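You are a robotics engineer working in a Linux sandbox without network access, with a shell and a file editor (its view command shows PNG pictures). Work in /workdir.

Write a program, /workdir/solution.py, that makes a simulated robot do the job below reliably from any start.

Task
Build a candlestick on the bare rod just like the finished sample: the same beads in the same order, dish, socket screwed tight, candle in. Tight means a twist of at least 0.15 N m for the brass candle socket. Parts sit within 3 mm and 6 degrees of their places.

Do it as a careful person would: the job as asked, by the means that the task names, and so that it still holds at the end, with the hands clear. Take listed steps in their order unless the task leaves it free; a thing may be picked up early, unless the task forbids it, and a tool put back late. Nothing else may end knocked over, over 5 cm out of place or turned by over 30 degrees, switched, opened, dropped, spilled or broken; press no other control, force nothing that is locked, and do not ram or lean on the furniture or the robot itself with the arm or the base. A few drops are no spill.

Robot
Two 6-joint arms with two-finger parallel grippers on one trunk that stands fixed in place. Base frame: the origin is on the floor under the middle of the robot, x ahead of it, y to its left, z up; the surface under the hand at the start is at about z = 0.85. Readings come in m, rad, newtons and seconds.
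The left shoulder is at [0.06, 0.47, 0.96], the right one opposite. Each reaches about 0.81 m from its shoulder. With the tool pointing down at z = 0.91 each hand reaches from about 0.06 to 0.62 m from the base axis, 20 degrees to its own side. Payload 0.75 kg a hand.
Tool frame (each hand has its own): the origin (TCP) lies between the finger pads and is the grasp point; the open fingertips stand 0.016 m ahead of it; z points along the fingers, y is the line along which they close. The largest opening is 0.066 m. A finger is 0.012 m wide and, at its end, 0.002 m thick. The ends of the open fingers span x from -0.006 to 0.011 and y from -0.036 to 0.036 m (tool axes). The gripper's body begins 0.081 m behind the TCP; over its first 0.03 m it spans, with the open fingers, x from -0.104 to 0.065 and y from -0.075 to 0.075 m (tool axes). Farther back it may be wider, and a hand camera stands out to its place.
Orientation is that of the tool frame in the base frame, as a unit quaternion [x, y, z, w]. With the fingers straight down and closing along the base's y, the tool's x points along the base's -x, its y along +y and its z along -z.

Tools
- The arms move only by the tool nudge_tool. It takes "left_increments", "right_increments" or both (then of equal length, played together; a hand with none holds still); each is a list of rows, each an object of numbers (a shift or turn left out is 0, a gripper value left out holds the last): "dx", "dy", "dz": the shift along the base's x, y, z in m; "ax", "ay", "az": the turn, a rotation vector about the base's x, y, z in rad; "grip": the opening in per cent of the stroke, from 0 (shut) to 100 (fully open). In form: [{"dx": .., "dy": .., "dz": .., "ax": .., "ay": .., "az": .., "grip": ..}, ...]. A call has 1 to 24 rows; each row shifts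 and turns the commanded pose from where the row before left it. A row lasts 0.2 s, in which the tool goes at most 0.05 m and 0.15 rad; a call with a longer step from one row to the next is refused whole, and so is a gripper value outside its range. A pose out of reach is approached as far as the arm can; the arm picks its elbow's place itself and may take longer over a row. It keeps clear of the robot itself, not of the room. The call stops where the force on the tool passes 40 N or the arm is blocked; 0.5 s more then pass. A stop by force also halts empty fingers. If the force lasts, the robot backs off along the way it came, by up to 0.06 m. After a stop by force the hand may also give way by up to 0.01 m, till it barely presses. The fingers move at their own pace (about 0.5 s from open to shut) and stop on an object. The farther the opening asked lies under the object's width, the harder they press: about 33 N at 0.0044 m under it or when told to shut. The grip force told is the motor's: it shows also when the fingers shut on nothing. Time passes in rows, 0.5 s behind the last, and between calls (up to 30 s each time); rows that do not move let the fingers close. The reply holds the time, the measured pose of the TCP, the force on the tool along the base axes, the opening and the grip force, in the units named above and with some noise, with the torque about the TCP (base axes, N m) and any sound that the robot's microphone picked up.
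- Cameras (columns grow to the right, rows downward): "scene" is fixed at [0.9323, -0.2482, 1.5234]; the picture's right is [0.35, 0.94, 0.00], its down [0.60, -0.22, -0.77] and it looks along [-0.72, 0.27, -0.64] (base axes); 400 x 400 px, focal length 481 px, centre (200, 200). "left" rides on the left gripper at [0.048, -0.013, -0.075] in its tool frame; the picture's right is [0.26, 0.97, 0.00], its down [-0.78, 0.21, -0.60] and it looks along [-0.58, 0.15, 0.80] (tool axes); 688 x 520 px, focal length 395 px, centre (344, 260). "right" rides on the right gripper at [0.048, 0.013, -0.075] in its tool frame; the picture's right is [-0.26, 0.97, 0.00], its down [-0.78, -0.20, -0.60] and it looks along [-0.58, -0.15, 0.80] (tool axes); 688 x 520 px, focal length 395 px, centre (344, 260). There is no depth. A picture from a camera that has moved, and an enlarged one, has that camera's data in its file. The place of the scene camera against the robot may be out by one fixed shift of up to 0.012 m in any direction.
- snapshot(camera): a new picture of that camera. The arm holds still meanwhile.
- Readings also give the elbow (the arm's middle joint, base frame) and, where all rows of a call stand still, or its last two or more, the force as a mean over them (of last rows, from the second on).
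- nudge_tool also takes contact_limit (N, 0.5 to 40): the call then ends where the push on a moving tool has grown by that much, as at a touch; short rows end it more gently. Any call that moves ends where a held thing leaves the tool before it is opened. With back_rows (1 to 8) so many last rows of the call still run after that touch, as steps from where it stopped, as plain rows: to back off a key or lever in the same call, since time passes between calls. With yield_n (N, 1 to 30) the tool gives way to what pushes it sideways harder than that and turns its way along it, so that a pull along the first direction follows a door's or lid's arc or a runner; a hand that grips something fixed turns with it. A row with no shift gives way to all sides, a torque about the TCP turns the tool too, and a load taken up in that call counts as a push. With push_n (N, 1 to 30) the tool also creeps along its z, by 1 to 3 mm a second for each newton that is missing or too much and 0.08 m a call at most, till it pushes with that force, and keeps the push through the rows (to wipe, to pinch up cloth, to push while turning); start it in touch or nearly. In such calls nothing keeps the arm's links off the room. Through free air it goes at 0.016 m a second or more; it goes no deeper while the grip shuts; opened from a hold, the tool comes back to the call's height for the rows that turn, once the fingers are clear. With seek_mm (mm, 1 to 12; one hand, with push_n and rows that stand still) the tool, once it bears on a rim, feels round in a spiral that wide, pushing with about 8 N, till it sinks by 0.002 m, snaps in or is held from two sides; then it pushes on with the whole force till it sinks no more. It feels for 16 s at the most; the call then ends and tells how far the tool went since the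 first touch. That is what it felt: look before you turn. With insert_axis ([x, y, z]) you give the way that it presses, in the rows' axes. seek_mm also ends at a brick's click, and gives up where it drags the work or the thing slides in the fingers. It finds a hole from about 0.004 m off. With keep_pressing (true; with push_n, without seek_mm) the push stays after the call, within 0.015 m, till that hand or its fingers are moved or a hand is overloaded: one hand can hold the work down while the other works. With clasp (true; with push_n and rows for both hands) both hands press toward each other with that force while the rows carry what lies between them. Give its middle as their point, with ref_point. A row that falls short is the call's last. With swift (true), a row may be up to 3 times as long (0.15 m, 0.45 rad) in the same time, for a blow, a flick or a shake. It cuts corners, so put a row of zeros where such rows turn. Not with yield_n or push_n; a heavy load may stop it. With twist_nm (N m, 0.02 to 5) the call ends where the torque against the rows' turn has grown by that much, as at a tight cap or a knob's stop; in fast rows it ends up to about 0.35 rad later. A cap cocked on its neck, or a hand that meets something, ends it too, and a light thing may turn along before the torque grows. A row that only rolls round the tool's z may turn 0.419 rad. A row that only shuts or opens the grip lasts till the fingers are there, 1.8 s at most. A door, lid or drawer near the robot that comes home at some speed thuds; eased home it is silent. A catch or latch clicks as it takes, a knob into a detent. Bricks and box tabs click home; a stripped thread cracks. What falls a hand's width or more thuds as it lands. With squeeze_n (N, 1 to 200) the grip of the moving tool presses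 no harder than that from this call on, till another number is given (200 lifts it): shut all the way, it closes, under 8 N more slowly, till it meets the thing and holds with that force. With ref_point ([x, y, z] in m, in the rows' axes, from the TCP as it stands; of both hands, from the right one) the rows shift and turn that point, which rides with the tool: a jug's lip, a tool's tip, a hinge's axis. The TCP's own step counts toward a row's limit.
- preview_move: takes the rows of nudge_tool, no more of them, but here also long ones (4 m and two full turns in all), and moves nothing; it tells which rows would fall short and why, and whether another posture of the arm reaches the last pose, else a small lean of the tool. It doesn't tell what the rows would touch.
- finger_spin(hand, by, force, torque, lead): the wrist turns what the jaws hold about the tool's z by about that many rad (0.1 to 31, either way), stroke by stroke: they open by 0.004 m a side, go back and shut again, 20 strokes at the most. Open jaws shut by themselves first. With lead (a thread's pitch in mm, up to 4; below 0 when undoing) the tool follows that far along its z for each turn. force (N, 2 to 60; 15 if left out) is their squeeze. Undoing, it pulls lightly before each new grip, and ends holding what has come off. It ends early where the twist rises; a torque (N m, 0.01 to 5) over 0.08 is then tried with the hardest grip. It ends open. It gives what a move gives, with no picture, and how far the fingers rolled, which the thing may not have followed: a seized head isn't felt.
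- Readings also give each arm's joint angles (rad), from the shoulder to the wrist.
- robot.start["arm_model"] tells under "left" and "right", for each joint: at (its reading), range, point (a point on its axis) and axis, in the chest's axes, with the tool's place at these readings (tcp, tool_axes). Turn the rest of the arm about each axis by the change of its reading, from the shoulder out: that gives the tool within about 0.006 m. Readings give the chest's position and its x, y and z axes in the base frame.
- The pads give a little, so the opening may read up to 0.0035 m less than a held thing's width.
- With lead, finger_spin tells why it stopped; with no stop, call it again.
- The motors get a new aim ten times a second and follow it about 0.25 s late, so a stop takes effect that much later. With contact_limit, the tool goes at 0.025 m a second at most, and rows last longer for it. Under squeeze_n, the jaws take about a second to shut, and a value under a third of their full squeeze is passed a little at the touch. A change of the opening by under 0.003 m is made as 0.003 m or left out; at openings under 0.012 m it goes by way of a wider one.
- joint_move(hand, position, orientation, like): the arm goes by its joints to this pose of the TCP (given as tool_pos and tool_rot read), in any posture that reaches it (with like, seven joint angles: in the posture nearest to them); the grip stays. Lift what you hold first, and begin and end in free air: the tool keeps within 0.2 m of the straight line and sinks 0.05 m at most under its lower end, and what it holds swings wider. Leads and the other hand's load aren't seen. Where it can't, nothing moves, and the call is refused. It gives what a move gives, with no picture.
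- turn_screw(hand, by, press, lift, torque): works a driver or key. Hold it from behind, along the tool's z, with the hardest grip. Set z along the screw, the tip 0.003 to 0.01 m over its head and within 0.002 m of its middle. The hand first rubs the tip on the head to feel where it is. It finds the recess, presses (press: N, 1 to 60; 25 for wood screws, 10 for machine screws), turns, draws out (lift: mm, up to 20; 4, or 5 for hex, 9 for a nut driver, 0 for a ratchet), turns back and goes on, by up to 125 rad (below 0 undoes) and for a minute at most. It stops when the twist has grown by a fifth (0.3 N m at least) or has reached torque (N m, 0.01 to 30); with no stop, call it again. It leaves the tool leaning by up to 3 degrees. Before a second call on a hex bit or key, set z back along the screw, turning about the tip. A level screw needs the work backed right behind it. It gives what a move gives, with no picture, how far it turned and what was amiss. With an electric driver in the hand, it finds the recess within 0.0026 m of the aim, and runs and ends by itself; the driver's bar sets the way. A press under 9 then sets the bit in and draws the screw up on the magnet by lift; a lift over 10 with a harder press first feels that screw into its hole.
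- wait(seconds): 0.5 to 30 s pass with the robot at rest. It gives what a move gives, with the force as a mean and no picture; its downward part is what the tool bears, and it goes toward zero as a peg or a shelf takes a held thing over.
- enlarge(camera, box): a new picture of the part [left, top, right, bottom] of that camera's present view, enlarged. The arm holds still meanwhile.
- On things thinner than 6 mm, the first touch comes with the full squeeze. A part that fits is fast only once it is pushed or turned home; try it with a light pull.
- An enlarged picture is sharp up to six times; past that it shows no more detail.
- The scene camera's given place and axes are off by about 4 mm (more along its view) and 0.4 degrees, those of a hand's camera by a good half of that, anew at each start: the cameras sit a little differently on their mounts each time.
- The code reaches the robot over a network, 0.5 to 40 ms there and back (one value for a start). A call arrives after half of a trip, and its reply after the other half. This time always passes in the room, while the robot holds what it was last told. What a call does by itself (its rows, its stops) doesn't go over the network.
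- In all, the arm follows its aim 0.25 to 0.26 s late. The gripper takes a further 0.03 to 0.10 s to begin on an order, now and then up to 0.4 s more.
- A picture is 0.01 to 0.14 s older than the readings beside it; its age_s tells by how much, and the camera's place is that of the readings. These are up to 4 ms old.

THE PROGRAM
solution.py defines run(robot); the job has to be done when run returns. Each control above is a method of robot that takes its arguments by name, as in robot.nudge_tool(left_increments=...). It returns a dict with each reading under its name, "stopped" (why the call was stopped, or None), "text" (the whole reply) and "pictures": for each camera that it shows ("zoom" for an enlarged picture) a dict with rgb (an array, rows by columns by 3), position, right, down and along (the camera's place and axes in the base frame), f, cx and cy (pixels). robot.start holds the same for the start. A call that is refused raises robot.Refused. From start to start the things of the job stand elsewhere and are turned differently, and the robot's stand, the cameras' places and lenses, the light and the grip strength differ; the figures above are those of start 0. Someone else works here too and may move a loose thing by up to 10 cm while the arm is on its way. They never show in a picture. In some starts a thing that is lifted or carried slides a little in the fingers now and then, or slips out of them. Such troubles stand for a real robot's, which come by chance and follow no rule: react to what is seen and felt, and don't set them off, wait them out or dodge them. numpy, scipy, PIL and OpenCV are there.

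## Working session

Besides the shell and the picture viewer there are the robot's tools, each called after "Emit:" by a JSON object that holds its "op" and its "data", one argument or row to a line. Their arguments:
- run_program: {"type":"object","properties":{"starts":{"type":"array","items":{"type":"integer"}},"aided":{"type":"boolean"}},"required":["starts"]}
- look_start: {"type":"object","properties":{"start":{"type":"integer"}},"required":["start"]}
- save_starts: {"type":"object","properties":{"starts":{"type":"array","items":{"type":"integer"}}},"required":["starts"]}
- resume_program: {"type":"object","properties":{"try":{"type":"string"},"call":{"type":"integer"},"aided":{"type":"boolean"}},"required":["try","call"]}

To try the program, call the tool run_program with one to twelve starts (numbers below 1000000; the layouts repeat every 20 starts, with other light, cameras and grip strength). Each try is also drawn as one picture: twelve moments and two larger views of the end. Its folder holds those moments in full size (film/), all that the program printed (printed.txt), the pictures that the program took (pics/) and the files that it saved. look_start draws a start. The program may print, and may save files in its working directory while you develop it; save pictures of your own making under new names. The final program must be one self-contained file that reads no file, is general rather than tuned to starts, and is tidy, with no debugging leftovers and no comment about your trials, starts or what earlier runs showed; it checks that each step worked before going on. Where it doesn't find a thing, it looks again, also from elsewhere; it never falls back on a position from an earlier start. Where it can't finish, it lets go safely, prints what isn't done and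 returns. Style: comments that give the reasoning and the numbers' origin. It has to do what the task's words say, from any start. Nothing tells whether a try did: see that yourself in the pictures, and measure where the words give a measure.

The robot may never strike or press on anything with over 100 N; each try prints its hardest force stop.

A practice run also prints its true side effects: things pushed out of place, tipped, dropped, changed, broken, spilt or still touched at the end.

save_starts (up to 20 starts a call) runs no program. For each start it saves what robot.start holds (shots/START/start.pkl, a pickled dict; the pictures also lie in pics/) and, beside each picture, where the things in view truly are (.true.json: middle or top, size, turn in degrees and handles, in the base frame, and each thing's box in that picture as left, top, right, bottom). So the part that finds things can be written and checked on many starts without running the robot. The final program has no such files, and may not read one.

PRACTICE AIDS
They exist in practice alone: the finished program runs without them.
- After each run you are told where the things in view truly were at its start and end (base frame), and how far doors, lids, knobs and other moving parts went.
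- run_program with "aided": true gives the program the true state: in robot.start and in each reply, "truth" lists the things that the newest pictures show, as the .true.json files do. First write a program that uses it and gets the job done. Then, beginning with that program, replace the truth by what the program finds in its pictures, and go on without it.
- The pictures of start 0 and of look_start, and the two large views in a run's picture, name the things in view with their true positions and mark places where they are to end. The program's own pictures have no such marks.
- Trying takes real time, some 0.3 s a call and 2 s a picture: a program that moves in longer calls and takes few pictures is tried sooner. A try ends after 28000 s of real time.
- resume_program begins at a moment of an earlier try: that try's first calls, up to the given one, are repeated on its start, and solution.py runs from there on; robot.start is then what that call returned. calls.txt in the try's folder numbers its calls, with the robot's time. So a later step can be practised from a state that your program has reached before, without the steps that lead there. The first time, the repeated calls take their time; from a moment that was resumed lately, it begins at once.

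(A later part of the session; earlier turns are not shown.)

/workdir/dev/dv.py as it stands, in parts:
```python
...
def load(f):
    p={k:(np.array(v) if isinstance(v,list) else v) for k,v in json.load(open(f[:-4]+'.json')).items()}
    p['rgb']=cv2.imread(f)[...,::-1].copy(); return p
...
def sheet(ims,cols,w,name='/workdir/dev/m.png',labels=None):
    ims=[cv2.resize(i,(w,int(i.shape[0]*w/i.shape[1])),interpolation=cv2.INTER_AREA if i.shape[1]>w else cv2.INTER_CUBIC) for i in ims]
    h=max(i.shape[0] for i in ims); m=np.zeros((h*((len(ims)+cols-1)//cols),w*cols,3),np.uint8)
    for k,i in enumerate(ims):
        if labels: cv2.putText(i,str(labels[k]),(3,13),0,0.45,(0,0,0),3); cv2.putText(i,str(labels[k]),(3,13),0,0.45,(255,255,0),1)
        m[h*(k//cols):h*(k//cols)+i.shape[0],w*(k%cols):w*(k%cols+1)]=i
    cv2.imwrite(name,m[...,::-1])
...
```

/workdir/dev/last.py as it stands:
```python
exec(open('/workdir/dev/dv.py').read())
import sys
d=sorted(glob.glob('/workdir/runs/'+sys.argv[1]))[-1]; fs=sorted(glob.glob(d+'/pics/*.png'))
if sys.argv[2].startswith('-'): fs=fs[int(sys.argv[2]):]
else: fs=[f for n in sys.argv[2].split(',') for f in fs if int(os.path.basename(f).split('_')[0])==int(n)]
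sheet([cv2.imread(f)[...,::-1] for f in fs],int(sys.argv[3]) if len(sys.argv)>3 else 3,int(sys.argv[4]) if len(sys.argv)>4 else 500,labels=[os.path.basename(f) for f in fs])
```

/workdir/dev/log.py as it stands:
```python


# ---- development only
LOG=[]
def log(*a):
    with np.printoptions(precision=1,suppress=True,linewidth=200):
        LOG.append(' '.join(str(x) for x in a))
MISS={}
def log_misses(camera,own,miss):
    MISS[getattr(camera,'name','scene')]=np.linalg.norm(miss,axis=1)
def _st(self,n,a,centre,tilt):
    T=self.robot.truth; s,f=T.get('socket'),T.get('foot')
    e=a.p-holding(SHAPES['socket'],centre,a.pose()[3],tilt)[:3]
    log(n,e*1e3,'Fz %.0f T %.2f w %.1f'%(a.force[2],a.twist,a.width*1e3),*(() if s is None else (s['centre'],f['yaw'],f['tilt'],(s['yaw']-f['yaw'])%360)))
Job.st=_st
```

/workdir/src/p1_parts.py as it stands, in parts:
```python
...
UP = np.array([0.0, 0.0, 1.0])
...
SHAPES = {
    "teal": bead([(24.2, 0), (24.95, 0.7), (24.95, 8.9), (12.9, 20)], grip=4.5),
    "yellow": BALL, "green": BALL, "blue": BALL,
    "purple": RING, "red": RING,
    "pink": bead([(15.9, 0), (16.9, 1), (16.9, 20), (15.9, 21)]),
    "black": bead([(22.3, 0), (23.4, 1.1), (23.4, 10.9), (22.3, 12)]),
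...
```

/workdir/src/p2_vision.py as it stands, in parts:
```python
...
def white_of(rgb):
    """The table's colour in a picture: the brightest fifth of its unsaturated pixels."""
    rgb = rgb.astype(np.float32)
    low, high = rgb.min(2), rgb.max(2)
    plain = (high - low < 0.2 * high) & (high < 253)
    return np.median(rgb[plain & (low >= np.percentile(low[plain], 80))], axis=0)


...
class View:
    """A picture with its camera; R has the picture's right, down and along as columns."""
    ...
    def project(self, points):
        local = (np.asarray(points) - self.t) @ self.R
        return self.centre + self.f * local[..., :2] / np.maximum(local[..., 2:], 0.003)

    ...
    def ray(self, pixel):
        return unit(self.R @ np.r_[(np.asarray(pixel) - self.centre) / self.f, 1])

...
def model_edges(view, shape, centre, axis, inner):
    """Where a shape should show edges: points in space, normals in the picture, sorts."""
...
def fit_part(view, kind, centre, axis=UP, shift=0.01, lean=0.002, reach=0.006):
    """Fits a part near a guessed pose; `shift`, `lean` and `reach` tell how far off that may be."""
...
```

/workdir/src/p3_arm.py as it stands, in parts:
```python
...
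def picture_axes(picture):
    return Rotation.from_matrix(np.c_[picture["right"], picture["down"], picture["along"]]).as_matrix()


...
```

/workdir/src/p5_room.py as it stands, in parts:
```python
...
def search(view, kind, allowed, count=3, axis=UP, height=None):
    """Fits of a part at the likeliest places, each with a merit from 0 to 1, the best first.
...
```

```bash
cd /workdir; cat runs/020_start5/log.txt | cut -c1-200
```

```text
  find teal [ 401.9 -219.2  860. ] merit 0.98
  find green [ 480.3 -318.3  863. ] merit 0.99
  find blue [ 404.5 -132.8  863. ] merit 0.99
  find purple [ 494.7 -134.4  857.5] merit 1.00
  find red [498.9 -23.  857.5] merit 1.00
  find pink [318.1 172.7 860.5] merit 0.98
  find orange [376.3  84.4 860. ] merit 1.00
  find yellow [304.8 106.4 863. ] merit 1.00
  find black [ 320.4 -131.9  856. ] merit 0.96
  find candle [ 320.5 -281.4  890. ] merit 0.85
  find socket [ 382.1 -296.7  865.4] merit 0.93
  find dish [470.6  97.6 854.1] merit 0.82
cal right [ 360.  -180.  1080.   768.6    0. ] 6 miss 0.3 [  0.9   0.7   2.6 -11.1  10.2 -30. ]
cal right [ 260.  -100.  1060.   375.4  300. ] 8 miss 0.36 [  6.3  -0.   -2.6 -10.9  15.3 -21.2]
cal right [260.   80.  980.  722.1 600. ] 4 miss 0.39 [  2.8  -2.2  -1.8 -10.   15.9 -25.8]
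cal right [ 160.  -320.  1060.  1083.1  600. ] 8 miss 0.5 [  3.1  -3.5   0.4 -11.   14.  -24.8]
cal right [ 300.  -320.   990.  1258.9  300. ] 8 miss 0.59 [  3.6  -6.2   2.9 -13.1  13.4 -24.8]
cal right [ 420.  -220.   980.   907.2    0. ] 5 miss 0.62 [  5.3  -7.2   4.6 -12.7  15.7 -23.4]
cal left [  260.    100.   1080.  -1075.1     0. ] 9 miss 0.51 [-0.8 -0.8 -0.6 -1.  13.9 15.9]
cal left [  320.    260.   1060.  -1379.2   300. ] 9 miss 0.49 [ 3.7 -2.   5.5 -1.   7.7 21.3]
cal left [  200.   340.   980. -1248.   600.] 9 miss 0.42 [ 1.8 -5.2 11.3 -1.4  3.5 19.5]
cal left [  160.    180.   1060.  -1138.6   600. ] 8 miss 0.41 [ 3.6 -5.6 12.7 -2.4  4.8 21.6]
cal left [ 300.   -40.   990.  -430.9  300. ] 5 miss 0.45 [ 2.8 -6.9 14.5 -2.1  5.4 18.9]
cal left [ 220.     0.   980.  -942.6    0. ] 7 miss 0.45 [ 3.  -6.8 15.  -2.1  5.2 18.9]
order ['teal', 'yellow', 'purple', 'pink', 'black', 'orange', 'green']
  stands seen 0.79 sup 0.98 [-0.2  0.1 -0. ]
  stands seen 0.80 sup 0.99 [-0.2  0.  -0. ]
  check socket seen 1.00 sup 0.88 inside 0.51 [ 0. -0. -0.]
pick teal right yaw -0.71 tilt 0.45 [ 399.  -216.8  860. ] [ 0.8 -1.4  0. ] 2 miss 0.71
   width 49.2 of 49.9 [ 0.5 -0.8 -1. ]
   load sup 0.99 [-0.8 -0.6  1.1] lean 0.013
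   part sup 0.99 seen 1.00 top sup 1.00 seen 0.80 [-0.8 -0.  -0.7] [0.7 0.7 1.4] d [ 0.9 -0.9 49.7]
   part sup 1.00 seen 0.43 top sup 1.00 seen 1.00 [-0.7 -0.5 -0.3] [4.6 0.7 3.3] d [ 1.  -0.7 49. ]
   top [-1.  -0.3 -0.2]
   lined up 0.71 [-1.  -0.3  6.7]
   enter 0 [ 0.   1.1 -4.1]
   depth 23 lag -1.0 [5.8 8.1 1.5]
   depth 41 lag 2.2 [5.1 9.3 1.3]
   depth 59 lag 1.9 [1.8 1.5 3.5]
   depth 77 lag 1.0 [3.  2.9 2.9]
   depth 95 lag 0.0 [4.3 1.9 3.8]
   seated sup 0.96 seen 1.00 [ 1.4 -0.3  0.2] [95.8  0.  79.2]
calls 90 112.2 [0.398, -0.013, 0.939] [0.399, -0.013, 0.884]
  stands seen 0.79 sup 0.98 [-0.4 -0.6 -0. ]
  stands seen 0.80 sup 1.00 [-0.  -0.4 -0. ]
  check socket seen 1.00 sup 0.85 inside 0.52 [-0.  0.  0.]
pick yellow right yaw 1.17 tilt 0.60 [303.7 110.8 863. ] [ 0.  -0.7 -0. ] 4 miss 0.8
   width 29.6 of 31.0 [-0.3  0.9 -0.9]
   load sup 0.98 [ 0.1 -0.5  2. ] lean 0.075
   part sup 0.98 seen 1.00 top sup 1.00 seen 0.89 [-0.1  0.4 -0.3] [0.5 1.1 1.1] d [ 1.1  0.1 27.2]
   part sup 1.00 seen 0.36 top sup 0.99 seen 1.00 [-0.1 -0.2 -0.1] [4.6 0.7 3.3] d [ 1.6  0.8 26.4]
   top [-0.5 -0.3  0.4]
   lined up 0.46 [-0.9 -0.8  4.4]
   enter 0 [-1.1 -1.2 -1.2]
   enter 1 [ 0.6  0.5 -5.5]
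   depth 22 lag 5.3 [5.  5.9 2.2]
   depth 39 lag -0.4 [1.3 2.6 3.2]
   depth 56 lag 0.5 [0.8 3.6 4.2]
   depth 72 lag -1.8 [2.  2.4 2.1]
   depth 89 lag 2.5 [2.3 3.2 3.2]
   depth 106 lag 0.6 [2.4 2.4 3.6]
   seated sup 0.95 seen 1.00 [0.4 0.3 0.2] [95.7  4.2 88.2]
calls 123 153.4 [0.398, -0.013, 0.939] [0.398, -0.013, 0.907]
  stands seen 0.79 sup 0.98 [-0.3 -0.4 -0. ]
  stands seen 0.80 sup 1.00 [ 0.3 -0.3 -0.1]
  check socket seen 1.00 sup 0.88 inside 0.54 [ 0.  0. -0.]
pick purple right yaw 1.41 tilt 0.60 [ 493.3 -131.4  857.5] [ 0.3  2.  -0. ] 3 miss 0.9
   width 47.6 of 48.9 [ 0.7 -0.5 -0.2]
   load sup 1.00 [-1.5 -0.2 -0. ] lean 0.011
   part sup 1.00 seen 1.00 top sup 1.00 seen 0.74 [ 0.5  0.  -0.3] [0.5 1.1 1.2] d [ 2.1  0.5 35.3]
   part sup 1.00 seen 0.37 top sup 1.00 seen 1.00 [ 0.6 -0.  -0.1] [4.6 0.7 3.3] d [ 2.3  0.9 34.9]
   top [ 0.3 -0.4  0.1]
   lined up 0.53 [-0.5 -1.3  6.5]
   enter 0 [ 0.5 -0.9 -1.3]
   enter 1 [ 0.5 -0.  -4.4]
   depth 21 lag -0.3 [4.4 6.2 0.9]
   depth 37 lag 0.3 [6.7 7.7 0.4]
   depth 53 lag 1.6 [1.4 1.3 1.8]
   depth 70 lag 1.2 [1.3 1.4 2. ]
   depth 86 lag 0.9 [2.6 3.4 3.4]
   depth 102 lag 0.9 [3.1 4.6 3.9]
   seated sup 0.97 seen 1.00 [ 0.3 -0.2 -0.2] [91.9  0.  88.2]
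calls 155 191.7 [0.398, -0.013, 0.939] [0.398, -0.014, 0.927]
  stands seen 0.79 sup 0.98 [-0.1 -0.4 -0.1]
  stands seen 0.80 sup 1.00 [ 0.3 -0.  -0.1]
  check socket seen 1.00 sup 0.87 inside 0.53 [-0.  0. -0.]
pick pink left yaw -0.10 tilt 0.60 [317.3 177.5 860.4] [-0.5  0.5  0.1] 2 miss 0.5
   width 33.2 of 33.8 [ 0.8 -0.8  0.7]
   load sup 0.92 [-0.1  0.6 -0.4] lean 0.018
   part sup 0.92 seen 1.00 top sup 1.00 seen 0.89 [ 0.4 -0.6 -0.3] [0.9 0.9 1.1] d [-0.8  1.3 33.4]
   part sup 1.00 seen 0.41 top sup 1.00 seen 1.00 [0.4 0.1 0.1] [4.6 0.7 3.3] d [-0.7  0.6 32.9]
   top [-0.  -0.1  0.2]
   lined up 0.79 [0.  1.4 7. ]
   enter 0 [-0.1  0.3  0.1]
   enter 1 [ 0.1  0.3 -1.2]
   enter 2 [ 0.2 -0.3 -3. ]
   enter 3 [-0.1  0.8 -7.8]
   depth 22 lag 0.4 [ 5.1 -5.6  0.9]
   depth 39 lag 1.4 [ 6.6 -5.7  1.2]
   depth 56 lag 5.3 [ 1.9 -1.3  3.5]
   depth 74 lag -0.1 [ 1.7 -0.7  2.1]
   depth 91 lag 1.2 [ 2.  -2.   2.7]
   seated sup 0.96 seen 1.00 [-0.1 -0.4  0.4] [97.8  0.  82.3]
calls 191 236.2 [0.398, -0.013, 0.939] [0.397, -0.014, 0.945]
  stands seen 0.79 sup 0.97 [-0.  -0.2 -0. ]
  stands seen 0.79 sup 1.00 [ 0.1  0.1 -0. ]
  check socket seen 1.00 sup 0.77 inside 0.49 [-0.1 -0.1  0.1]
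pick black left yaw -1.16 tilt 0.60 [ 317.5 -128.5  855.9] [-0.3  0.2  0.1] 3 miss 0.48
   width 46.2 of 46.8 [-1.2 -1.   1. ]
   load sup 0.89 [-0.9  0.6  0.5] lean 0.009
   part sup 0.89 seen 1.00 top sup 0.99 seen 0.75 [ 0.3 -0.3 -0.3] [0.8 0.9 1.2] d [ 0.9 -0.3 34.8]
   part sup 0.98 seen 0.54 top sup 1.00 seen 1.00 [0.3 0.2 0.1] [4.6 0.7 3.3] d [ 0.8 -0.2 34.5]
   top [ 0.2 -0.3 -0.3]
   lined up 0.47 [-0.7  1.4  7. ]
   enter 0 [-0.9  1.5 -0.3]
   enter 1 [ 0.1  0.2 -2.8]
   enter 2 [ 0.9 -0.9 -4. ]
   depth 21 lag 7.5 [ 3.4 -6.3  4.5]
   depth 37 lag -4.4 [ 2.  -2.6  3.1]
   depth 54 lag -0.7 [-0.3 -1.3  2. ]
   depth 70 lag 1.2 [ 1.7 -2.5  3.1]
   seated sup 0.81 seen 1.00 [ 0.4 -0.5 -0.2] [91.8 29.9 57.3]
calls 222 274.2 [0.398, -0.013, 0.939] [0.398, -0.014, 0.962]
  stands seen 0.79 sup 0.98 [-0.  -0.1 -0. ]
  stands seen 0.79 sup 1.00 [-0.1  0.5 -0. ]
  check socket seen 1.00 sup 0.80 inside 0.49 [-0. -0.  0.]
pick orange left yaw -0.28 tilt 0.60 [375.2  88.9 860. ] [-0.4  0.1  0. ] 3 miss 0.53
   width 42.8 of 44.0 [-0.6 -0.5 -0.1]
   load sup 0.94 [-0.5  0.6  0.1] lean 0.014
   part sup 0.94 seen 1.00 top sup 1.00 seen 1.00 [ 0.3 -0.4 -0.6] [0.9 0.9 1.1] d [-0.3  0.4 29.2]
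   part sup 1.00 seen 0.47 top sup 0.99 seen 1.00 [0.3 0.5 0.2] [4.6 0.7 3.3] d [-0.3 -0.2 28.5]
   top [-0.2  0.1 -0. ]
   lined up 0.62 [-0.6  1.7  7.6]
   enter 0 [-0.4  0.8 -1.5]
   enter 1 [ 0.3  0.1 -4.6]
   depth 23 lag 9.1 [ 2.3 -6.5  4.9]
   depth 40 lag -2.3 [ 2.7 -1.7  2.7]
   depth 58 lag 0.7 [ 3.4 -1.7  3. ]
   seated sup 0.84 seen 1.00 [-0.6  0.6 -0.2] [97.9  0.  86.4]
calls 257 312.9 [0.398, -0.013, 0.939] [0.397, -0.013, 0.978]
  stands seen 0.79 sup 0.98 [ 0.  -0.1 -0.1]
  stands seen 0.79 sup 1.00 [ 0.   0.3 -0. ]
  check socket seen 1.00 sup 0.79 inside 0.50 [-0. -0.  0.]
pick green right yaw 1.10 tilt 0.60 [ 478.  -316.5  863. ] [ 0.3  0.8 -0. ] 2 miss 0.98
   width 29.6 of 31.0 [2.6 0.5 0.4]
   load sup 0.97 [-0.  -0.   0.8] lean 0.016
   part sup 0.97 seen 1.00 top sup 0.97 seen 0.94 [-0.4  0.6  0.1] [0.8 0.9 1.1] d [ 1.7 -0.5 26.5]
   part sup 1.00 seen 0.35 top sup 0.99 seen 1.00 [-0.1  0.7 -0.3] [4.6 0.7 3.3] d [ 2.1 -0.2 26.2]
   top [-0.7  0.3  0.5]
   lined up 0.57 [-0.4 -0.8  7.9]
   enter 0 [ 0.1  1.2 -6.4]
   depth 21 lag 2.0 [3.8 8.1 1.8]
   depth 38 lag 1.7 [2.9 1.  3. ]
   seated sup 0.97 seen 1.00 [-0.1  0.3  0.1] [89.7  0.  80.3]
calls 283 347.3 [0.397, -0.013, 0.939] [0.397, -0.013, 1.001]
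  stands seen 0.79 sup 0.98 [ 0.2  0.  -0.1]
  stands seen 0.79 sup 1.00 [ 0.9  0.2 -0.1]
  check socket seen 1.00 sup 0.88 inside 0.54 [-0.1  0.   0. ]
pick dish left yaw 0.02 tilt 0.60 [471.6 101.8 854.2] [ 0.7 -0.1 -0.1] 1 miss 0.48
   width 55.2 of 55.7 [ 1.4  0.1 -0.5]
   load sup 0.97 [-0.2  0.6  1.1] lean 0.019
   part sup 0.97 seen 1.00 top sup 1.00 seen 1.00 [ 0.7  0.  -0. ] [0.8 0.8 1.2] d [ 1.4 -1.6 39.9]
   part sup 0.62 seen 0.59 top sup 0.95 seen 1.00 [ 0.9  0.3 -0.2] [4.6 0.7 3.3] d [ 1.3 -1.6 40.1]
   top [ 0.8 -0.1 -0.2]
   lined up 0.60 [-0.2  1.2  5.5]
   enter 0 [-0.7  1.8  0.7]
   enter 1 [ 0.7 -0.1 -2.2]
   enter 2 [ 1.7 -1.3 -2.9]
   enter 3 [ 0.2  0.2 -5.7]
   depth 12 lag -1.1 [ 4.7 -8.2  2.3]
   seated sup 0.93 seen 1.00 [-0.3  0.3  0.6] [80.8  0.  75. ]
calls 315 388.6 [0.397, -0.013, 0.939] [0.398, -0.014, 1.018]
  stands seen 0.79 sup 0.98 [ 0.3  0.  -0.1]
  stands seen 0.79 sup 1.00 [ 0.1  0.3 -0. ]
  check socket seen 1.00 sup 0.87 inside 0.53 [-0.1 -0.   0.1]
pick socket right yaw 1.70 tilt 0.60 [ 378.9 -295.   865.4] [-0.2 -1.2  0. ] 3 miss 0.98
   width 26.8 of 26.8 [1.5 1.7 0.4]
   load sup 0.80 [ 1.2 -1.1  5.5] lean 0.052
   part sup 0.80 seen 1.00 top sup 1.00 seen 1.00 [-0.4 -0.2 -0. ] [0.8 0.8 1.1] d [ 2.6  1.3 26.2]
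   part sup 0.98 seen 0.48 top sup 1.00 seen 0.80 [ 0.   0.3 -0.6] [4.6 0.7 3.3] d [ 1.6  0.8 27.6]
   top [ 0.3  0.5 -1.1]
   lined up 0.30 [-0.1 -0.5  4. ]
   enter 0 [ 0.4 -0.1 -0.5]
   enter 1 [-0.1  0.3 -0.6]
   enter 2 [-0.1  0.8 -0.7]
   enter 3 [ 0.3  0.7 -1. ]
   enter 4 [ 1.3  1.2 -4.1]
   seated sup 0.74 seen 1.00 [-0.7 -0.9 -1. ] [91.5  0.  79.9]
calls 348 431.6 [0.397, -0.013, 0.939] [0.397, -0.013, 1.039]
screw right tilt 0.60 1.1 -1.1
  socket sup 0.87 seen 1.00 [-1.1 -0.  -0.4] [ 392.7  -12.3 1038.8]
  socket sup 0.64 seen 1.00 [-0.7  0.8 -1. ] [ 392.   -11.5 1037.8]
shut [ 0.4 -0.6  0.1] Fz 2 T 0.08 w 26.8 [0.397, -0.013, 1.039] -89.0 0 279.0
  turn [-0.1 -2.2  0.7] Fz 6 T 0.04 w 26.6 [0.396, -0.015, 1.039] -89.0 1 215.0
  turn [ 0.6 -1.6 -0.4] Fz 3 T 0.08 w 26.6 [0.397, -0.013, 1.038] -89.0 0 151.0
  socket sup 0.63 seen 1.00 [ 0.1 -0.5 -0.5] [ 392.1  -12.  1037.2]
shut [ 0.6  0.6 -0.1] Fz -1 T -0.04 w 26.8 [0.398, -0.013, 1.038] -89.0 0 151.0
  turn [ 0.4 -1.1  0.4] Fz 6 T -0.01 w 26.8 [0.397, -0.015, 1.038] -89.0 0 89.0
  turn [ 1.2 -1.9 -0.4] Fz 2 T 0.07 w 26.8 [0.397, -0.014, 1.038] -89.0 0 25.0
  socket sup 0.52 seen 1.00 [ 0.1 -0.4 -0.6] [ 392.2  -12.4 1036.6]
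shut [ 0.3  0.4 -0.9] Fz 7 T 0.05 w 26.8 [0.398, -0.014, 1.038] -90.0 0 26.0
  turn [ 0.7 -0.9 -0.6] Fz 8 T 0.00 w 26.8 [0.397, -0.015, 1.038] -90.0 0 322.0
  turn [ 1.  -2.1 -1.6] Fz 3 T 0.08 w 26.8 [0.397, -0.015, 1.038] -90.0 0 258.0
  socket sup 0.56 seen 1.00 [-0.2 -1.  -0.2] [ 392.   -13.3 1036.4]
shut [ 0.7 -0.3  0.6] Fz -1 T -0.10 w 26.8 [0.398, -0.015, 1.038] -91.0 0 258.0
  turn [ 0.9 -0.9  0.3] Fz 8 T 0.03 w 26.8 [0.397, -0.015, 1.037] -91.0 0 195.0
  turn [ 1.2 -1.7 -0.1] Fz 2 T 0.09 w 26.8 [0.397, -0.015, 1.037] -91.0 0 131.0
  socket sup 0.55 seen 1.00 [-0.1 -0.  -0.3] [ 391.9  -13.4 1036.1]
shut [ 0.3  1.5 -0.3] Fz 4 T 0.00 w 26.4 [0.398, -0.014, 1.037] -91.0 0 131.0
  turn [ 1.2 -0.2 -0.3] Fz 6 T 0.03 w 26.6 [0.396, -0.016, 1.037] -91.0 0 67.0
  turn [ 2.1 -1.5 -0.9] Fz -1 T 0.10 w 26.6 [0.397, -0.015, 1.037] -92.0 0 5.0
  socket sup 0.62 seen 1.00 [ 0.2 -0.5 -0.6] [ 392.1  -13.9 1035.5]
shut [-0.  -0.4 -1. ] Fz -1 T 0.01 w 26.8 [0.397, -0.016, 1.037] -92.0 0 4.0
  turn [ 0.3 -1.  -0.8] Fz 5 T 0.01 w 26.8 [0.396, -0.017, 1.037] -92.0 0 301.0
  turn [ 0.3 -1.7 -1.3] Fz -0 T 0.12 w 26.8 [0.396, -0.016, 1.037] -92.0 0 238.0
  socket sup 0.63 seen 1.00 [-0.5 -0.4 -0.1] [ 391.5  -14.3 1035.3]
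shut [0.9 0.  0.1] Fz -0 T -0.04 w 26.8 [0.398, -0.016, 1.037] -92.0 0 238.0
  turn [ 1.  -1.  -0.1] Fz 7 T 0.02 w 26.6 [0.397, -0.017, 1.037] -92.0 0 175.0
  turn [ 0.8 -2.  -0.4] Fz 0 T 0.14 w 26.8 [0.396, -0.016, 1.036] -92.0 0 111.0
  socket sup 0.60 seen 1.00 [ 0.1 -0.4 -0.4] [ 391.7  -14.7 1035. ]
shut [ 0.7 -1.3 -1.5] Fz -0 T -0.12 w 26.8 [0.397, -0.016, 1.036] -93.0 0 111.0
  turn [ 0.5 -1.  -1.5] Fz 7 T 0.02 w 26.8 [0.397, -0.016, 1.036] -93.0 0 48.0
  turn [ 0.3 -1.4 -2.1] Fz 1 T 0.09 w 26.8 [0.397, -0.016, 1.036] -93.0 0 345.0
  socket sup 0.56 seen 1.00 [ 0.4  0.1 -0.5] [ 392.   -14.6 1034.5]
shut [-0.3 -0.3  0.8] Fz -1 T -0.03 w 26.4 [0.397, -0.016, 1.036] -92.0 0 344.0
  turn [ 1.  -0.3  0.9] Fz 7 T 0.02 w 26.4 [0.397, -0.016, 1.036] -92.0 0 280.0
  turn [ 0.7 -1.7  0.5] Fz 1 T 0.08 w 26.4 [0.397, -0.016, 1.035] -92.0 0 216.0
  socket sup 0.65 seen 1.00 [-0.2  0.1 -0.2] [ 391.8  -14.5 1034.3]
shut [ 0.6  0.1 -1.2] Fz -0 T -0.03 w 26.8 [0.398, -0.016, 1.036] -92.0 0 216.0
  turn [ 1.1 -0.9 -1.2] Fz 6 T 0.03 w 26.8 [0.397, -0.017, 1.035] -92.0 0 152.0
  turn [ 1.3 -2.  -1.9] Fz 0 T 0.05 w 26.8 [0.397, -0.016, 1.035] -93.0 0 90.0
  socket sup 0.57 seen 1.00 [-0.  -0.3 -0.2] [ 391.7  -14.8 1034.1]
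shut [0.2 0.1 0.3] Fz -1 T -0.08 w 26.8 [0.397, -0.016, 1.035] -93.0 0 89.0
  turn [ 0.7 -0.7  0.3] Fz 7 T 0.02 w 26.8 [0.396, -0.017, 1.035] -93.0 0 26.0
  turn [ 1.3 -2.1 -0.5] Fz 3 T 0.09 w 26.8 [0.397, -0.017, 1.035] -93.0 0 323.0
  socket sup 0.57 seen 1.00 [-0.1 -0.4 -0.5] [ 391.7  -15.1 1033.6]
shut [0.6 0.1 0.4] Fz 0 T -0.01 w 26.8 [0.398, -0.016, 1.035] -92.0 0 322.0
  turn [ 0.7 -1.4  0.5] Fz 7 T 0.06 w 26.8 [0.396, -0.018, 1.035] -93.0 0 259.0
  turn [ 0.2 -2.9  0.2] Fz 2 T 0.11 w 26.8 [0.395, -0.018, 1.035] -93.0 1 194.0
  socket sup 0.58 seen 1.00 [ 0.1 -0.8 -0.6] [ 391.8  -15.9 1033.1]
shut [-0.3  0.8  0.3] Fz -1 T -0.15 w 26.4 [0.397, -0.017, 1.034] -93.0 0 194.0
  turn [-0.5 -0.8  0.5] Fz 6 T 0.04 w 26.4 [0.395, -0.019, 1.035] -91.0 0 129.0
  turn [ 0.4 -2.  -0.5] Fz 2 T 0.07 w 26.4 [0.395, -0.018, 1.034] -91.0 0 64.0
  socket sup 0.58 seen 1.00 [-2.  -0.3 -0.1] [ 389.8  -16.2 1032.9]
shut [0.7 0.5 0.3] Fz -1 T -0.08 w 26.8 [0.396, -0.017, 1.034] -91.0 0 63.0
  turn [ 1.3 -0.1 -0.1] Fz 6 T 0.08 w 26.8 [0.395, -0.018, 1.034] -91.0 0 0.0
  turn [ 0.7 -1.7 -0.3] Fz 0 T 0.05 w 26.8 [0.394, -0.018, 1.034] -91.0 0 297.0
  socket sup 0.58 seen 1.00 [-0.1 -0.3 -0.5] [ 389.7  -16.5 1032.4]
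shut [0.2 0.1 0.8] Fz 2 T 0.07 w 26.8 [0.395, -0.018, 1.034] -91.0 0 296.0
  turn [1.3 0.2 0.6] Fz 7 T 0.03 w 26.8 [0.395, -0.018, 1.033] -91.0 0 232.0
  turn [ 1.4 -1.6  0.2] Fz 3 T 0.09 w 26.8 [0.395, -0.018, 1.033] -91.0 0 169.0
  socket sup 0.59 seen 0.96 [ 0.1 -0.2 -0.2] [ 389.8  -16.7 1032.2]
shut [ 0.1  0.3 -0.1] Fz 4 T -0.02 w 26.6 [0.395, -0.018, 1.033] -91.0 0 168.0
  turn [ 1.  -0.7 -0.1] Fz 6 T 0.03 w 26.6 [0.395, -0.019, 1.033] -92.0 0 106.0
  turn [-0.2 -1.8 -0.2] Fz 1 T 0.12 w 26.8 [0.393, -0.019, 1.033] -92.0 1 42.0
  socket sup 0.65 seen 1.00 [-0.2 -0.7 -0.4] [ 389.6  -17.5 1031.9]
shut [-0.1 -0.8 -1.3] Fz -1 T 0.05 w 26.8 [0.394, -0.019, 1.033] -92.0 0 41.0
  turn [ 1.3 -0.6 -1.6] Fz 5 T 0.15 w 26.6 [0.395, -0.019, 1.033] -93.0 0 338.0
  turn [-4.   0.3 -2.4] Fz -0 T 0.29 w 26.8 [0.39, -0.017, 1.033] -114.0 0 303.0
  socket sup 0.79 seen 1.00 [-5.   1.5  0.1] [ 384.6  -16.  1032. ]
shut [0.  0.5 1.6] Fz 3 T 0.04 w 26.8 [0.39, -0.017, 1.033] -114.0 0 302.0
  turn [ 2.3 -2.1 -1.7] Fz 4 T 0.24 w 26.8 [0.391, -0.019, 1.033] -121.0 0 301.0
  turn [-4.5  0.6 -3.9] Fz 0 T 0.31 w 26.8 [0.383, -0.016, 1.033] -137.0 0 300.0
  socket sup 0.69 seen 1.00 [-5.7  1.1  0.1] [ 378.9  -14.9 1032.1]
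shut [ 0.1 -0.1 -1.1] Fz 0 T -0.01 w 26.4 [0.383, -0.015, 1.033] -137.0 0 299.0
  turn [ 1.9 -0.1 -2.3] Fz 3 T 0.17 w 26.8 [0.385, -0.017, 1.033] -162.0 0 289.0
  turn [-5.3  1.4 -3.6] Fz -1 T 0.27 w 26.8 [0.377, -0.014, 1.033] 152.0 0 289.0
  socket sup 0.69 seen 1.00 [-6.6  1.6  0. ] [ 372.3  -13.3 1032.1]
shut [-0.4  0.8  0.3] Fz 2 T 0.09 w 26.8 [0.377, -0.013, 1.033] 152.0 0 289.0
  turn [ 2.2 -2.3 -2.8] Fz 6 T 0.21 w 26.6 [0.378, -0.018, 1.033] 144.0 0 288.0
  turn [-5.3  1.4 -3.8] Fz 0 T 0.25 w 26.8 [0.369, -0.012, 1.033] 97.0 0 288.0
  stands seen 0.79 sup 0.98 [ 0.3 -0.3 -0.1]
  stands seen 0.79 sup 1.00 [-6.6  1.6  0.4]
pick candle right yaw 1.24 tilt 0.60 [ 316.1 -279.4  889.6] [ 0.2  0.5 -0.5] 3 miss 0.87
   width 19.8 of 20.9 [2.5 0.7 1. ]
   load sup 0.98 [ 0.2 -0.3  0.8] lean 0.020
   part sup 0.98 seen 0.94 top sup 0.25 seen 0.02 [-0.8 -0.1 -0.1] [1.3 1.5 2.1] d [ 1.3 -0.6 57.3]
   part sup 0.97 seen 0.58 top sup 0.89 seen 0.92 [-0.4  0.5 -0.3] [5.2 0.8 3.5] d [ 1.8 -0.6 56.2]
Traceback (most recent call last):
  File "solution.py", line 1793, in run
    job.mount(a,tilt); break
    ~~~~~~~~~^^^^^^^^
  File "solution.py", line 1634, in mount
    top = self.aim(arm)
  File "solution.py", line 1584, in aim
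    raise Setback("the candlestick isn't where it was")
<run_path>.Setback: the candlestick isn't where it was
```

View /workdir/runs/020_start5/film.png

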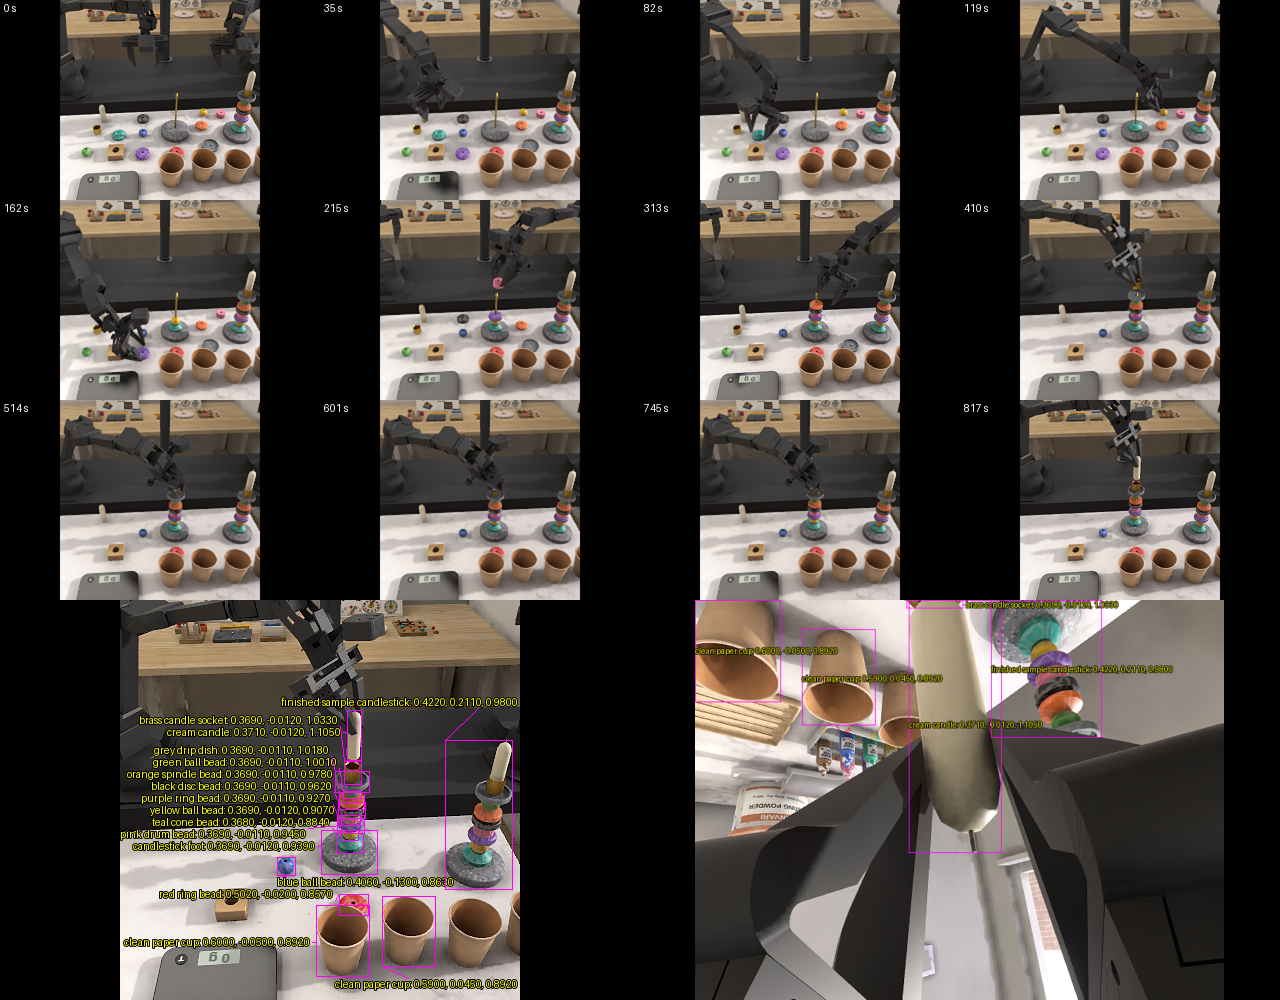

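```bash
cd /workdir; python3 - <<'E'
import pickle,numpy as np
L=pickle.load(open('runs/020_start5/log.pkl','rb'))['log']
print([k for k in L[400]])
import re
for d in L:
    t=d.get('text','')
    if re.search('sound|heard|crack|thud|click',t,re.I): print(d['n'],[l for l in t.split('\n') if re.search('sound|heard|crack|thud|click',l,re.I)])
print([ (d['n']) for d in L if d['call']=='snapshot' and d['n']>345])
E
ls runs/020_start5/pics | tail -60 | grep png | tr '\n' ' '
```

```text
['stopped', 'text', 'clock', 'left_tool_pos', 'left_tool_rot', 'left_ft_force', 'left_mean force', 'left_wrist_torque', 'left_gripper_width', 'left_grasp_force', 'left_joint angles', 'left_elbow', 'right_tool_pos', 'right_tool_rot', 'right_ft_force', 'right_mean force', 'right_wrist_torque', 'right_gripper_width', 'right_grasp_force', 'right_joint angles', 'right_elbow', 'chest position', 'chest axes', 'truth', 'call', 'args', 'n']
[348, 352, 356, 368, 378, 391, 402, 412, 425, 435, 446, 455, 467, 477, 490, 500, 510, 520, 532, 544, 554, 565, 574, 579, 593]
354_right.png 366_right.png 367_zoom.png 383_right.png 388_right.png 392_right.png 405_right.png 415_right.png 429_right.png 441_right.png 451_right.png 465_right.png 475_right.png 487_right.png 497_right.png 509_right.png 520_right.png 533_right.png 544_right.png 554_right.png 564_right.png 577_right.png 589_right.png 600_right.png 611_right.png 621_scene.png 622_zoom.png 626_right.png 640_right.png 641_zoom.png 
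```

```bash
cd /workdir; python3 dev/last.py '020*' 383,388,392,405,564,626,640,641 4 400
```

```text
(no output)
```

View /workdir/dev/m.png

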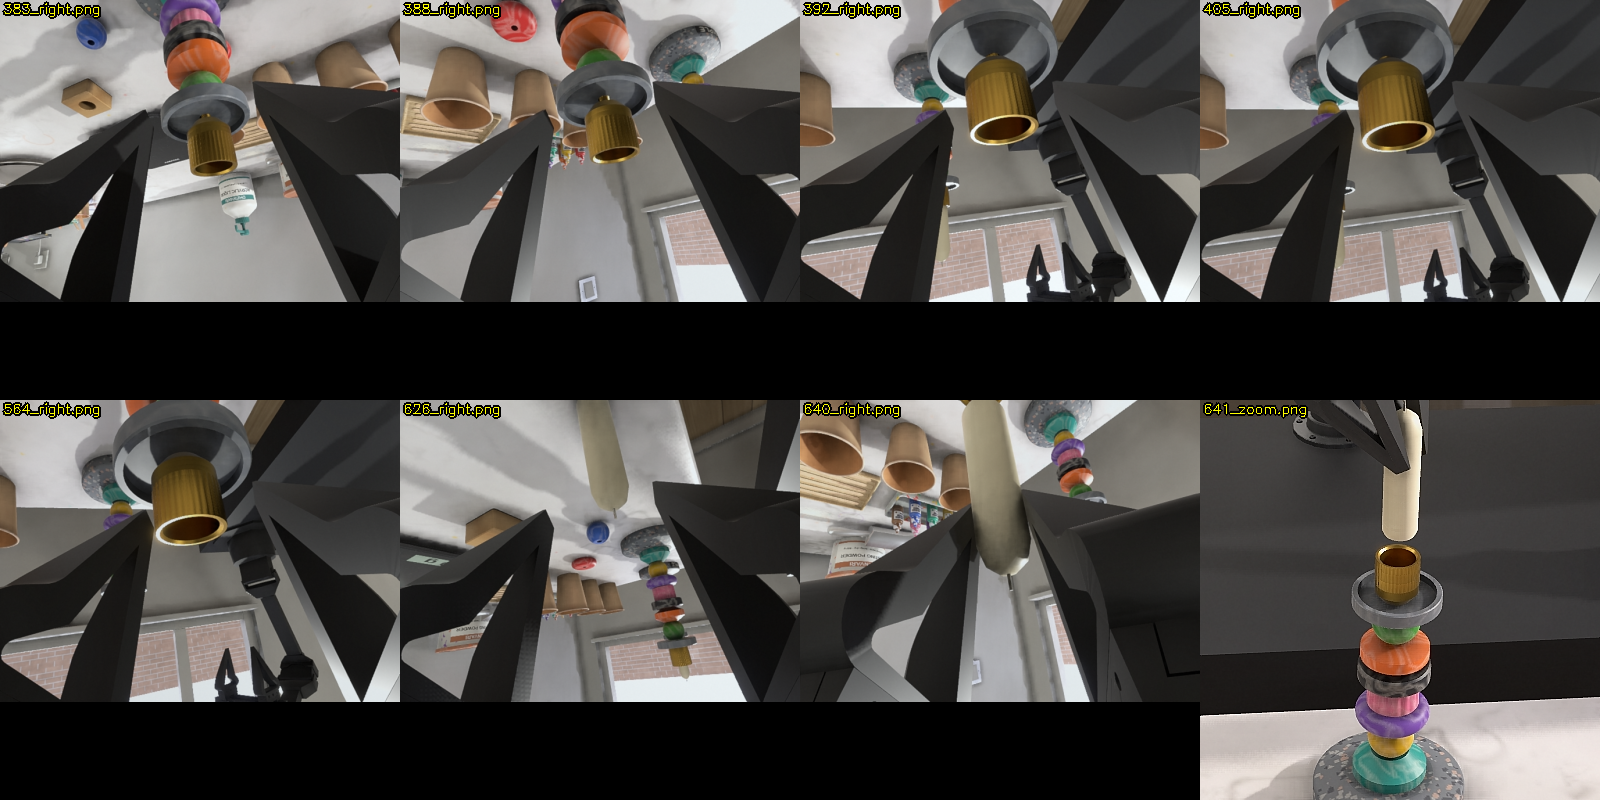

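```bash
cd /workdir; cat dev/dv.py | head -40; cat dev/fake.py; cat dev/d4.py
```

```text
import sys,glob,json,pickle,os
import numpy as np,cv2
np.set_printoptions(precision=1,suppress=True,linewidth=220)
for _f in sorted(glob.glob('/workdir/src/p*.py')): exec(compile(open(_f).read(),_f,'exec'))
exec(open('/workdir/dev/log.py').read())
def load(f):
    p={k:(np.array(v) if isinstance(v,list) else v) for k,v in json.load(open(f[:-4]+'.json')).items()}
    p['rgb']=cv2.imread(f)[...,::-1].copy(); return p
def nview(p,white):
    R=Rotation.from_matrix(np.c_[p['right'],p['down'],p['along']]).as_matrix()
    v=View(p,white,np.array(p['position']),R); v.img=p['rgb'].copy(); return v
def draw(v,kind,c,a,col=(255,0,0),img=None):
    X,N,S=model_edges(v,SHAPES[kind] if isinstance(kind,str) else kind,c,a,True)
    for u in v.project(X): cv2.circle(v.img if img is None else img,tuple(np.clip(u*16,-1e6,1e6).astype(int)),14,col,-1,cv2.LINE_AA,4)
def sheet(ims,cols,w,name='/workdir/dev/m.png',labels=None):
    ims=[cv2.resize(i,(w,int(i.shape[0]*w/i.shape[1])),interpolation=cv2.INTER_AREA if i.shape[1]>w else cv2.INTER_CUBIC) for i in ims]
    h=max(i.shape[0] for i in ims); m=np.zeros((h*((len(ims)+cols-1)//cols),w*cols,3),np.uint8)
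    for k,i in enumerate(ims):
        if labels: cv2.putText(i,str(labels[k]),(3,13),0,0.45,(0,0,0),3); cv2.putText(i,str(labels[k]),(3,13),0,0.45,(255,255,0),1)
        m[h*(k//cols):h*(k//cols)+i.shape[0],w*(k%cols):w*(k%cols+1)]=i
    cv2.imwrite(name,m[...,::-1])
KEY={'teal':'teal','yellow':'yellow','green':'green','blue':'blue ball','purple':'purple','red':'red ring','pink':'pink','black':'black disc','orange':'orange','dish':'drip dish','socket':'socket','candle':'cream candle','foot':'candlestick foot','sample':'sample','block':'candle block'}
def truth_of(things):
    T={}
    for t in things:
        for k,n in KEY.items():
            if n in t['name'] and 'centre' in t: T[k]=np.array(t['centre'])
    return T
def shot_truth(s):
    th=[]
    for c in('scene','left','right'): th+=json.load(open(f'/workdir/shots/{s%20}/pics/000_{c}.true.json'))['things']
    return truth_of(th)
exec(open('/workdir/dev/dv.py').read())
np.set_printoptions(precision=2,suppress=True,linewidth=220)
import time
class Fake:
    """scene pictures from a start picture, zooms cut from a 3x mosaic where there is one"""
    def __init__(s,n):
        f=f'/workdir/runs/010_start{n}/mosaic.pkl'; s.n=0
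        if os.path.exists(f):
            M=pickle.load(open(f,'rb')); s.start=M['start']; big=M['pic']['rgb'].astype(np.float32); sm=s.start['pictures']['scene']['rgb']
            up=cv2.resize(sm,(1200,1200)).astype(np.float32)
            for y in(0,400,800):
                for x in(0,400,800):
                    t=big[y:y+400,x:x+400]; t*=np.median((up[y:y+400,x:x+400]+1)/(t+1))
            s.big=np.clip(big,0,255).astype(np.uint8)
        else:
            s.start=pickle.load(open(f'/workdir/shots/{n}/start.pkl','rb')); s.big=cv2.resize(s.start['pictures']['scene']['rgb'],(1200,1200),interpolation=cv2.INTER_CUBIC)
    def snapshot(s,camera): return {'pictures':{camera:s.start['pictures'][camera]}}
    def enlarge(s,camera,box):
        s.n+=1; p=s.start['pictures']['scene']; k=400/(box[2]-box[0])
        M=np.array([[3/k,0,box[0]*3+1.5/k-.5],[0,3/k,box[1]*3+1.5/k-.5]])
        return {'pictures':{'zoom':dict(p,rgb=cv2.warpAffine(s.big,M,(400,400),flags=cv2.INTER_CUBIC|cv2.WARP_INVERSE_MAP),f=p['f']*k,cx=(p['cx']-box[0])*k,cy=(p['cy']-box[1])*k)}}
MOS=[20,21,27,28,29,34,35,36,38,39]
exec(open('/workdir/dev/fake.py').read())
import sys
for s in (MOS+list(range(20)) if len(sys.argv)<2 else map(int,sys.argv[1:])):
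    T=shot_truth(s); rb=Fake(s); room=Room(rb); t0=time.time(); LOG.clear()
    room.survey(); o='%2d'%s
    F=dict(room.things,foot=room.foot,sample=room.sample)
    for k in LOOSE+('foot','sample','block'):
        if F.get(k) is None: o+=' MISS-'+k
        elif k in T and flat(F[k].centre-T[k])>0.025: o+=' WRONG-%s(%.0f)'%(k,1e3*flat(F[k].centre-T[k]))
    th=[]
    for c in('scene','left','right'): th+=json.load(open(f'/workdir/shots/{s%20}/pics/000_{c}.true.json'))['things']

    o+=' cups '+' '.join('%.0f,%.0f'%tuple(1e3*c.centre[:2]) for c in sorted(room.cups,key=lambda c:c.centre[1]))
    print(o,'zooms',rb.n,'%.1fs'%(time.time()-t0))
    if len(sys.argv)>1: print('\n'.join(LOG))
```

```bash
cd /workdir; cat > dev/s1.py <<'E'
exec(open('/workdir/dev/dv.py').read())
class Cam:
    calibrated=True
    def __init__(s,white): s.white=white
    def camera_pose(s,t,R): return t,R
def raw(f,white=None):
    p=load(f); v=View(p,Cam(white_of(p['rgb']) if white is None else white),(np.array(p['position']),picture_axes(p))); v.img=p['rgb'].copy(); return v
if __name__=='__main__':
  d='/workdir/runs/020_start5/pics/'
  w=white_of(load(sorted(glob.glob(d+'*right.png'))[0])['rgb'])
  ims=[]
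  for n,px in((388,(368,230)),(405,(345,170)),(564,(322,170))):
    v=raw(d+'%d_right.png'%n,w); c=v.t+v.ray(px)*(0.125 if n==388 else 0.087)
    f=fit_part(v,'socket',c,UP,0.01,0.05,0.008); f=fit_part(v,'socket',f.centre,f.axis,0.01,0.05,0.002)
    print(f.support,f.centre*1e3,f.axis*1e3,np.linalg.norm(f.centre-v.t))
    u=v.project(f.centre).astype(int); k=3
    im=cv2.resize(v.img,None,fx=k,fy=k,interpolation=cv2.INTER_CUBIC)
    X,N,S=model_edges(v,SHAPES['socket'],f.centre,f.axis,True)
    for q in v.project(X): cv2.circle(im,tuple(((q+.5)*k-.5).astype(int)),1,(255,0,255),-1)
    ims.append(im[max(0,u[1]-110)*k:(u[1]+110)*k,(u[0]-90)*k:(u[0]+90)*k])
  sheet(ims,3,540)
E
python3 dev/s1.py
```

```text
0.8272727272727273 [ 395.7  -10.4 1038. ] [ 10.6  -3.2 999.9] 0.13089186086212443
0.7818181818181819 [ 395.8  -12.5 1037. ] [-12.9  12.3 999.8] 0.09353447023959727
0.7545454545454545 [ 393.6  -16.7 1031.7] [-21.6   1.8 999.8] 0.09596245157909723
```

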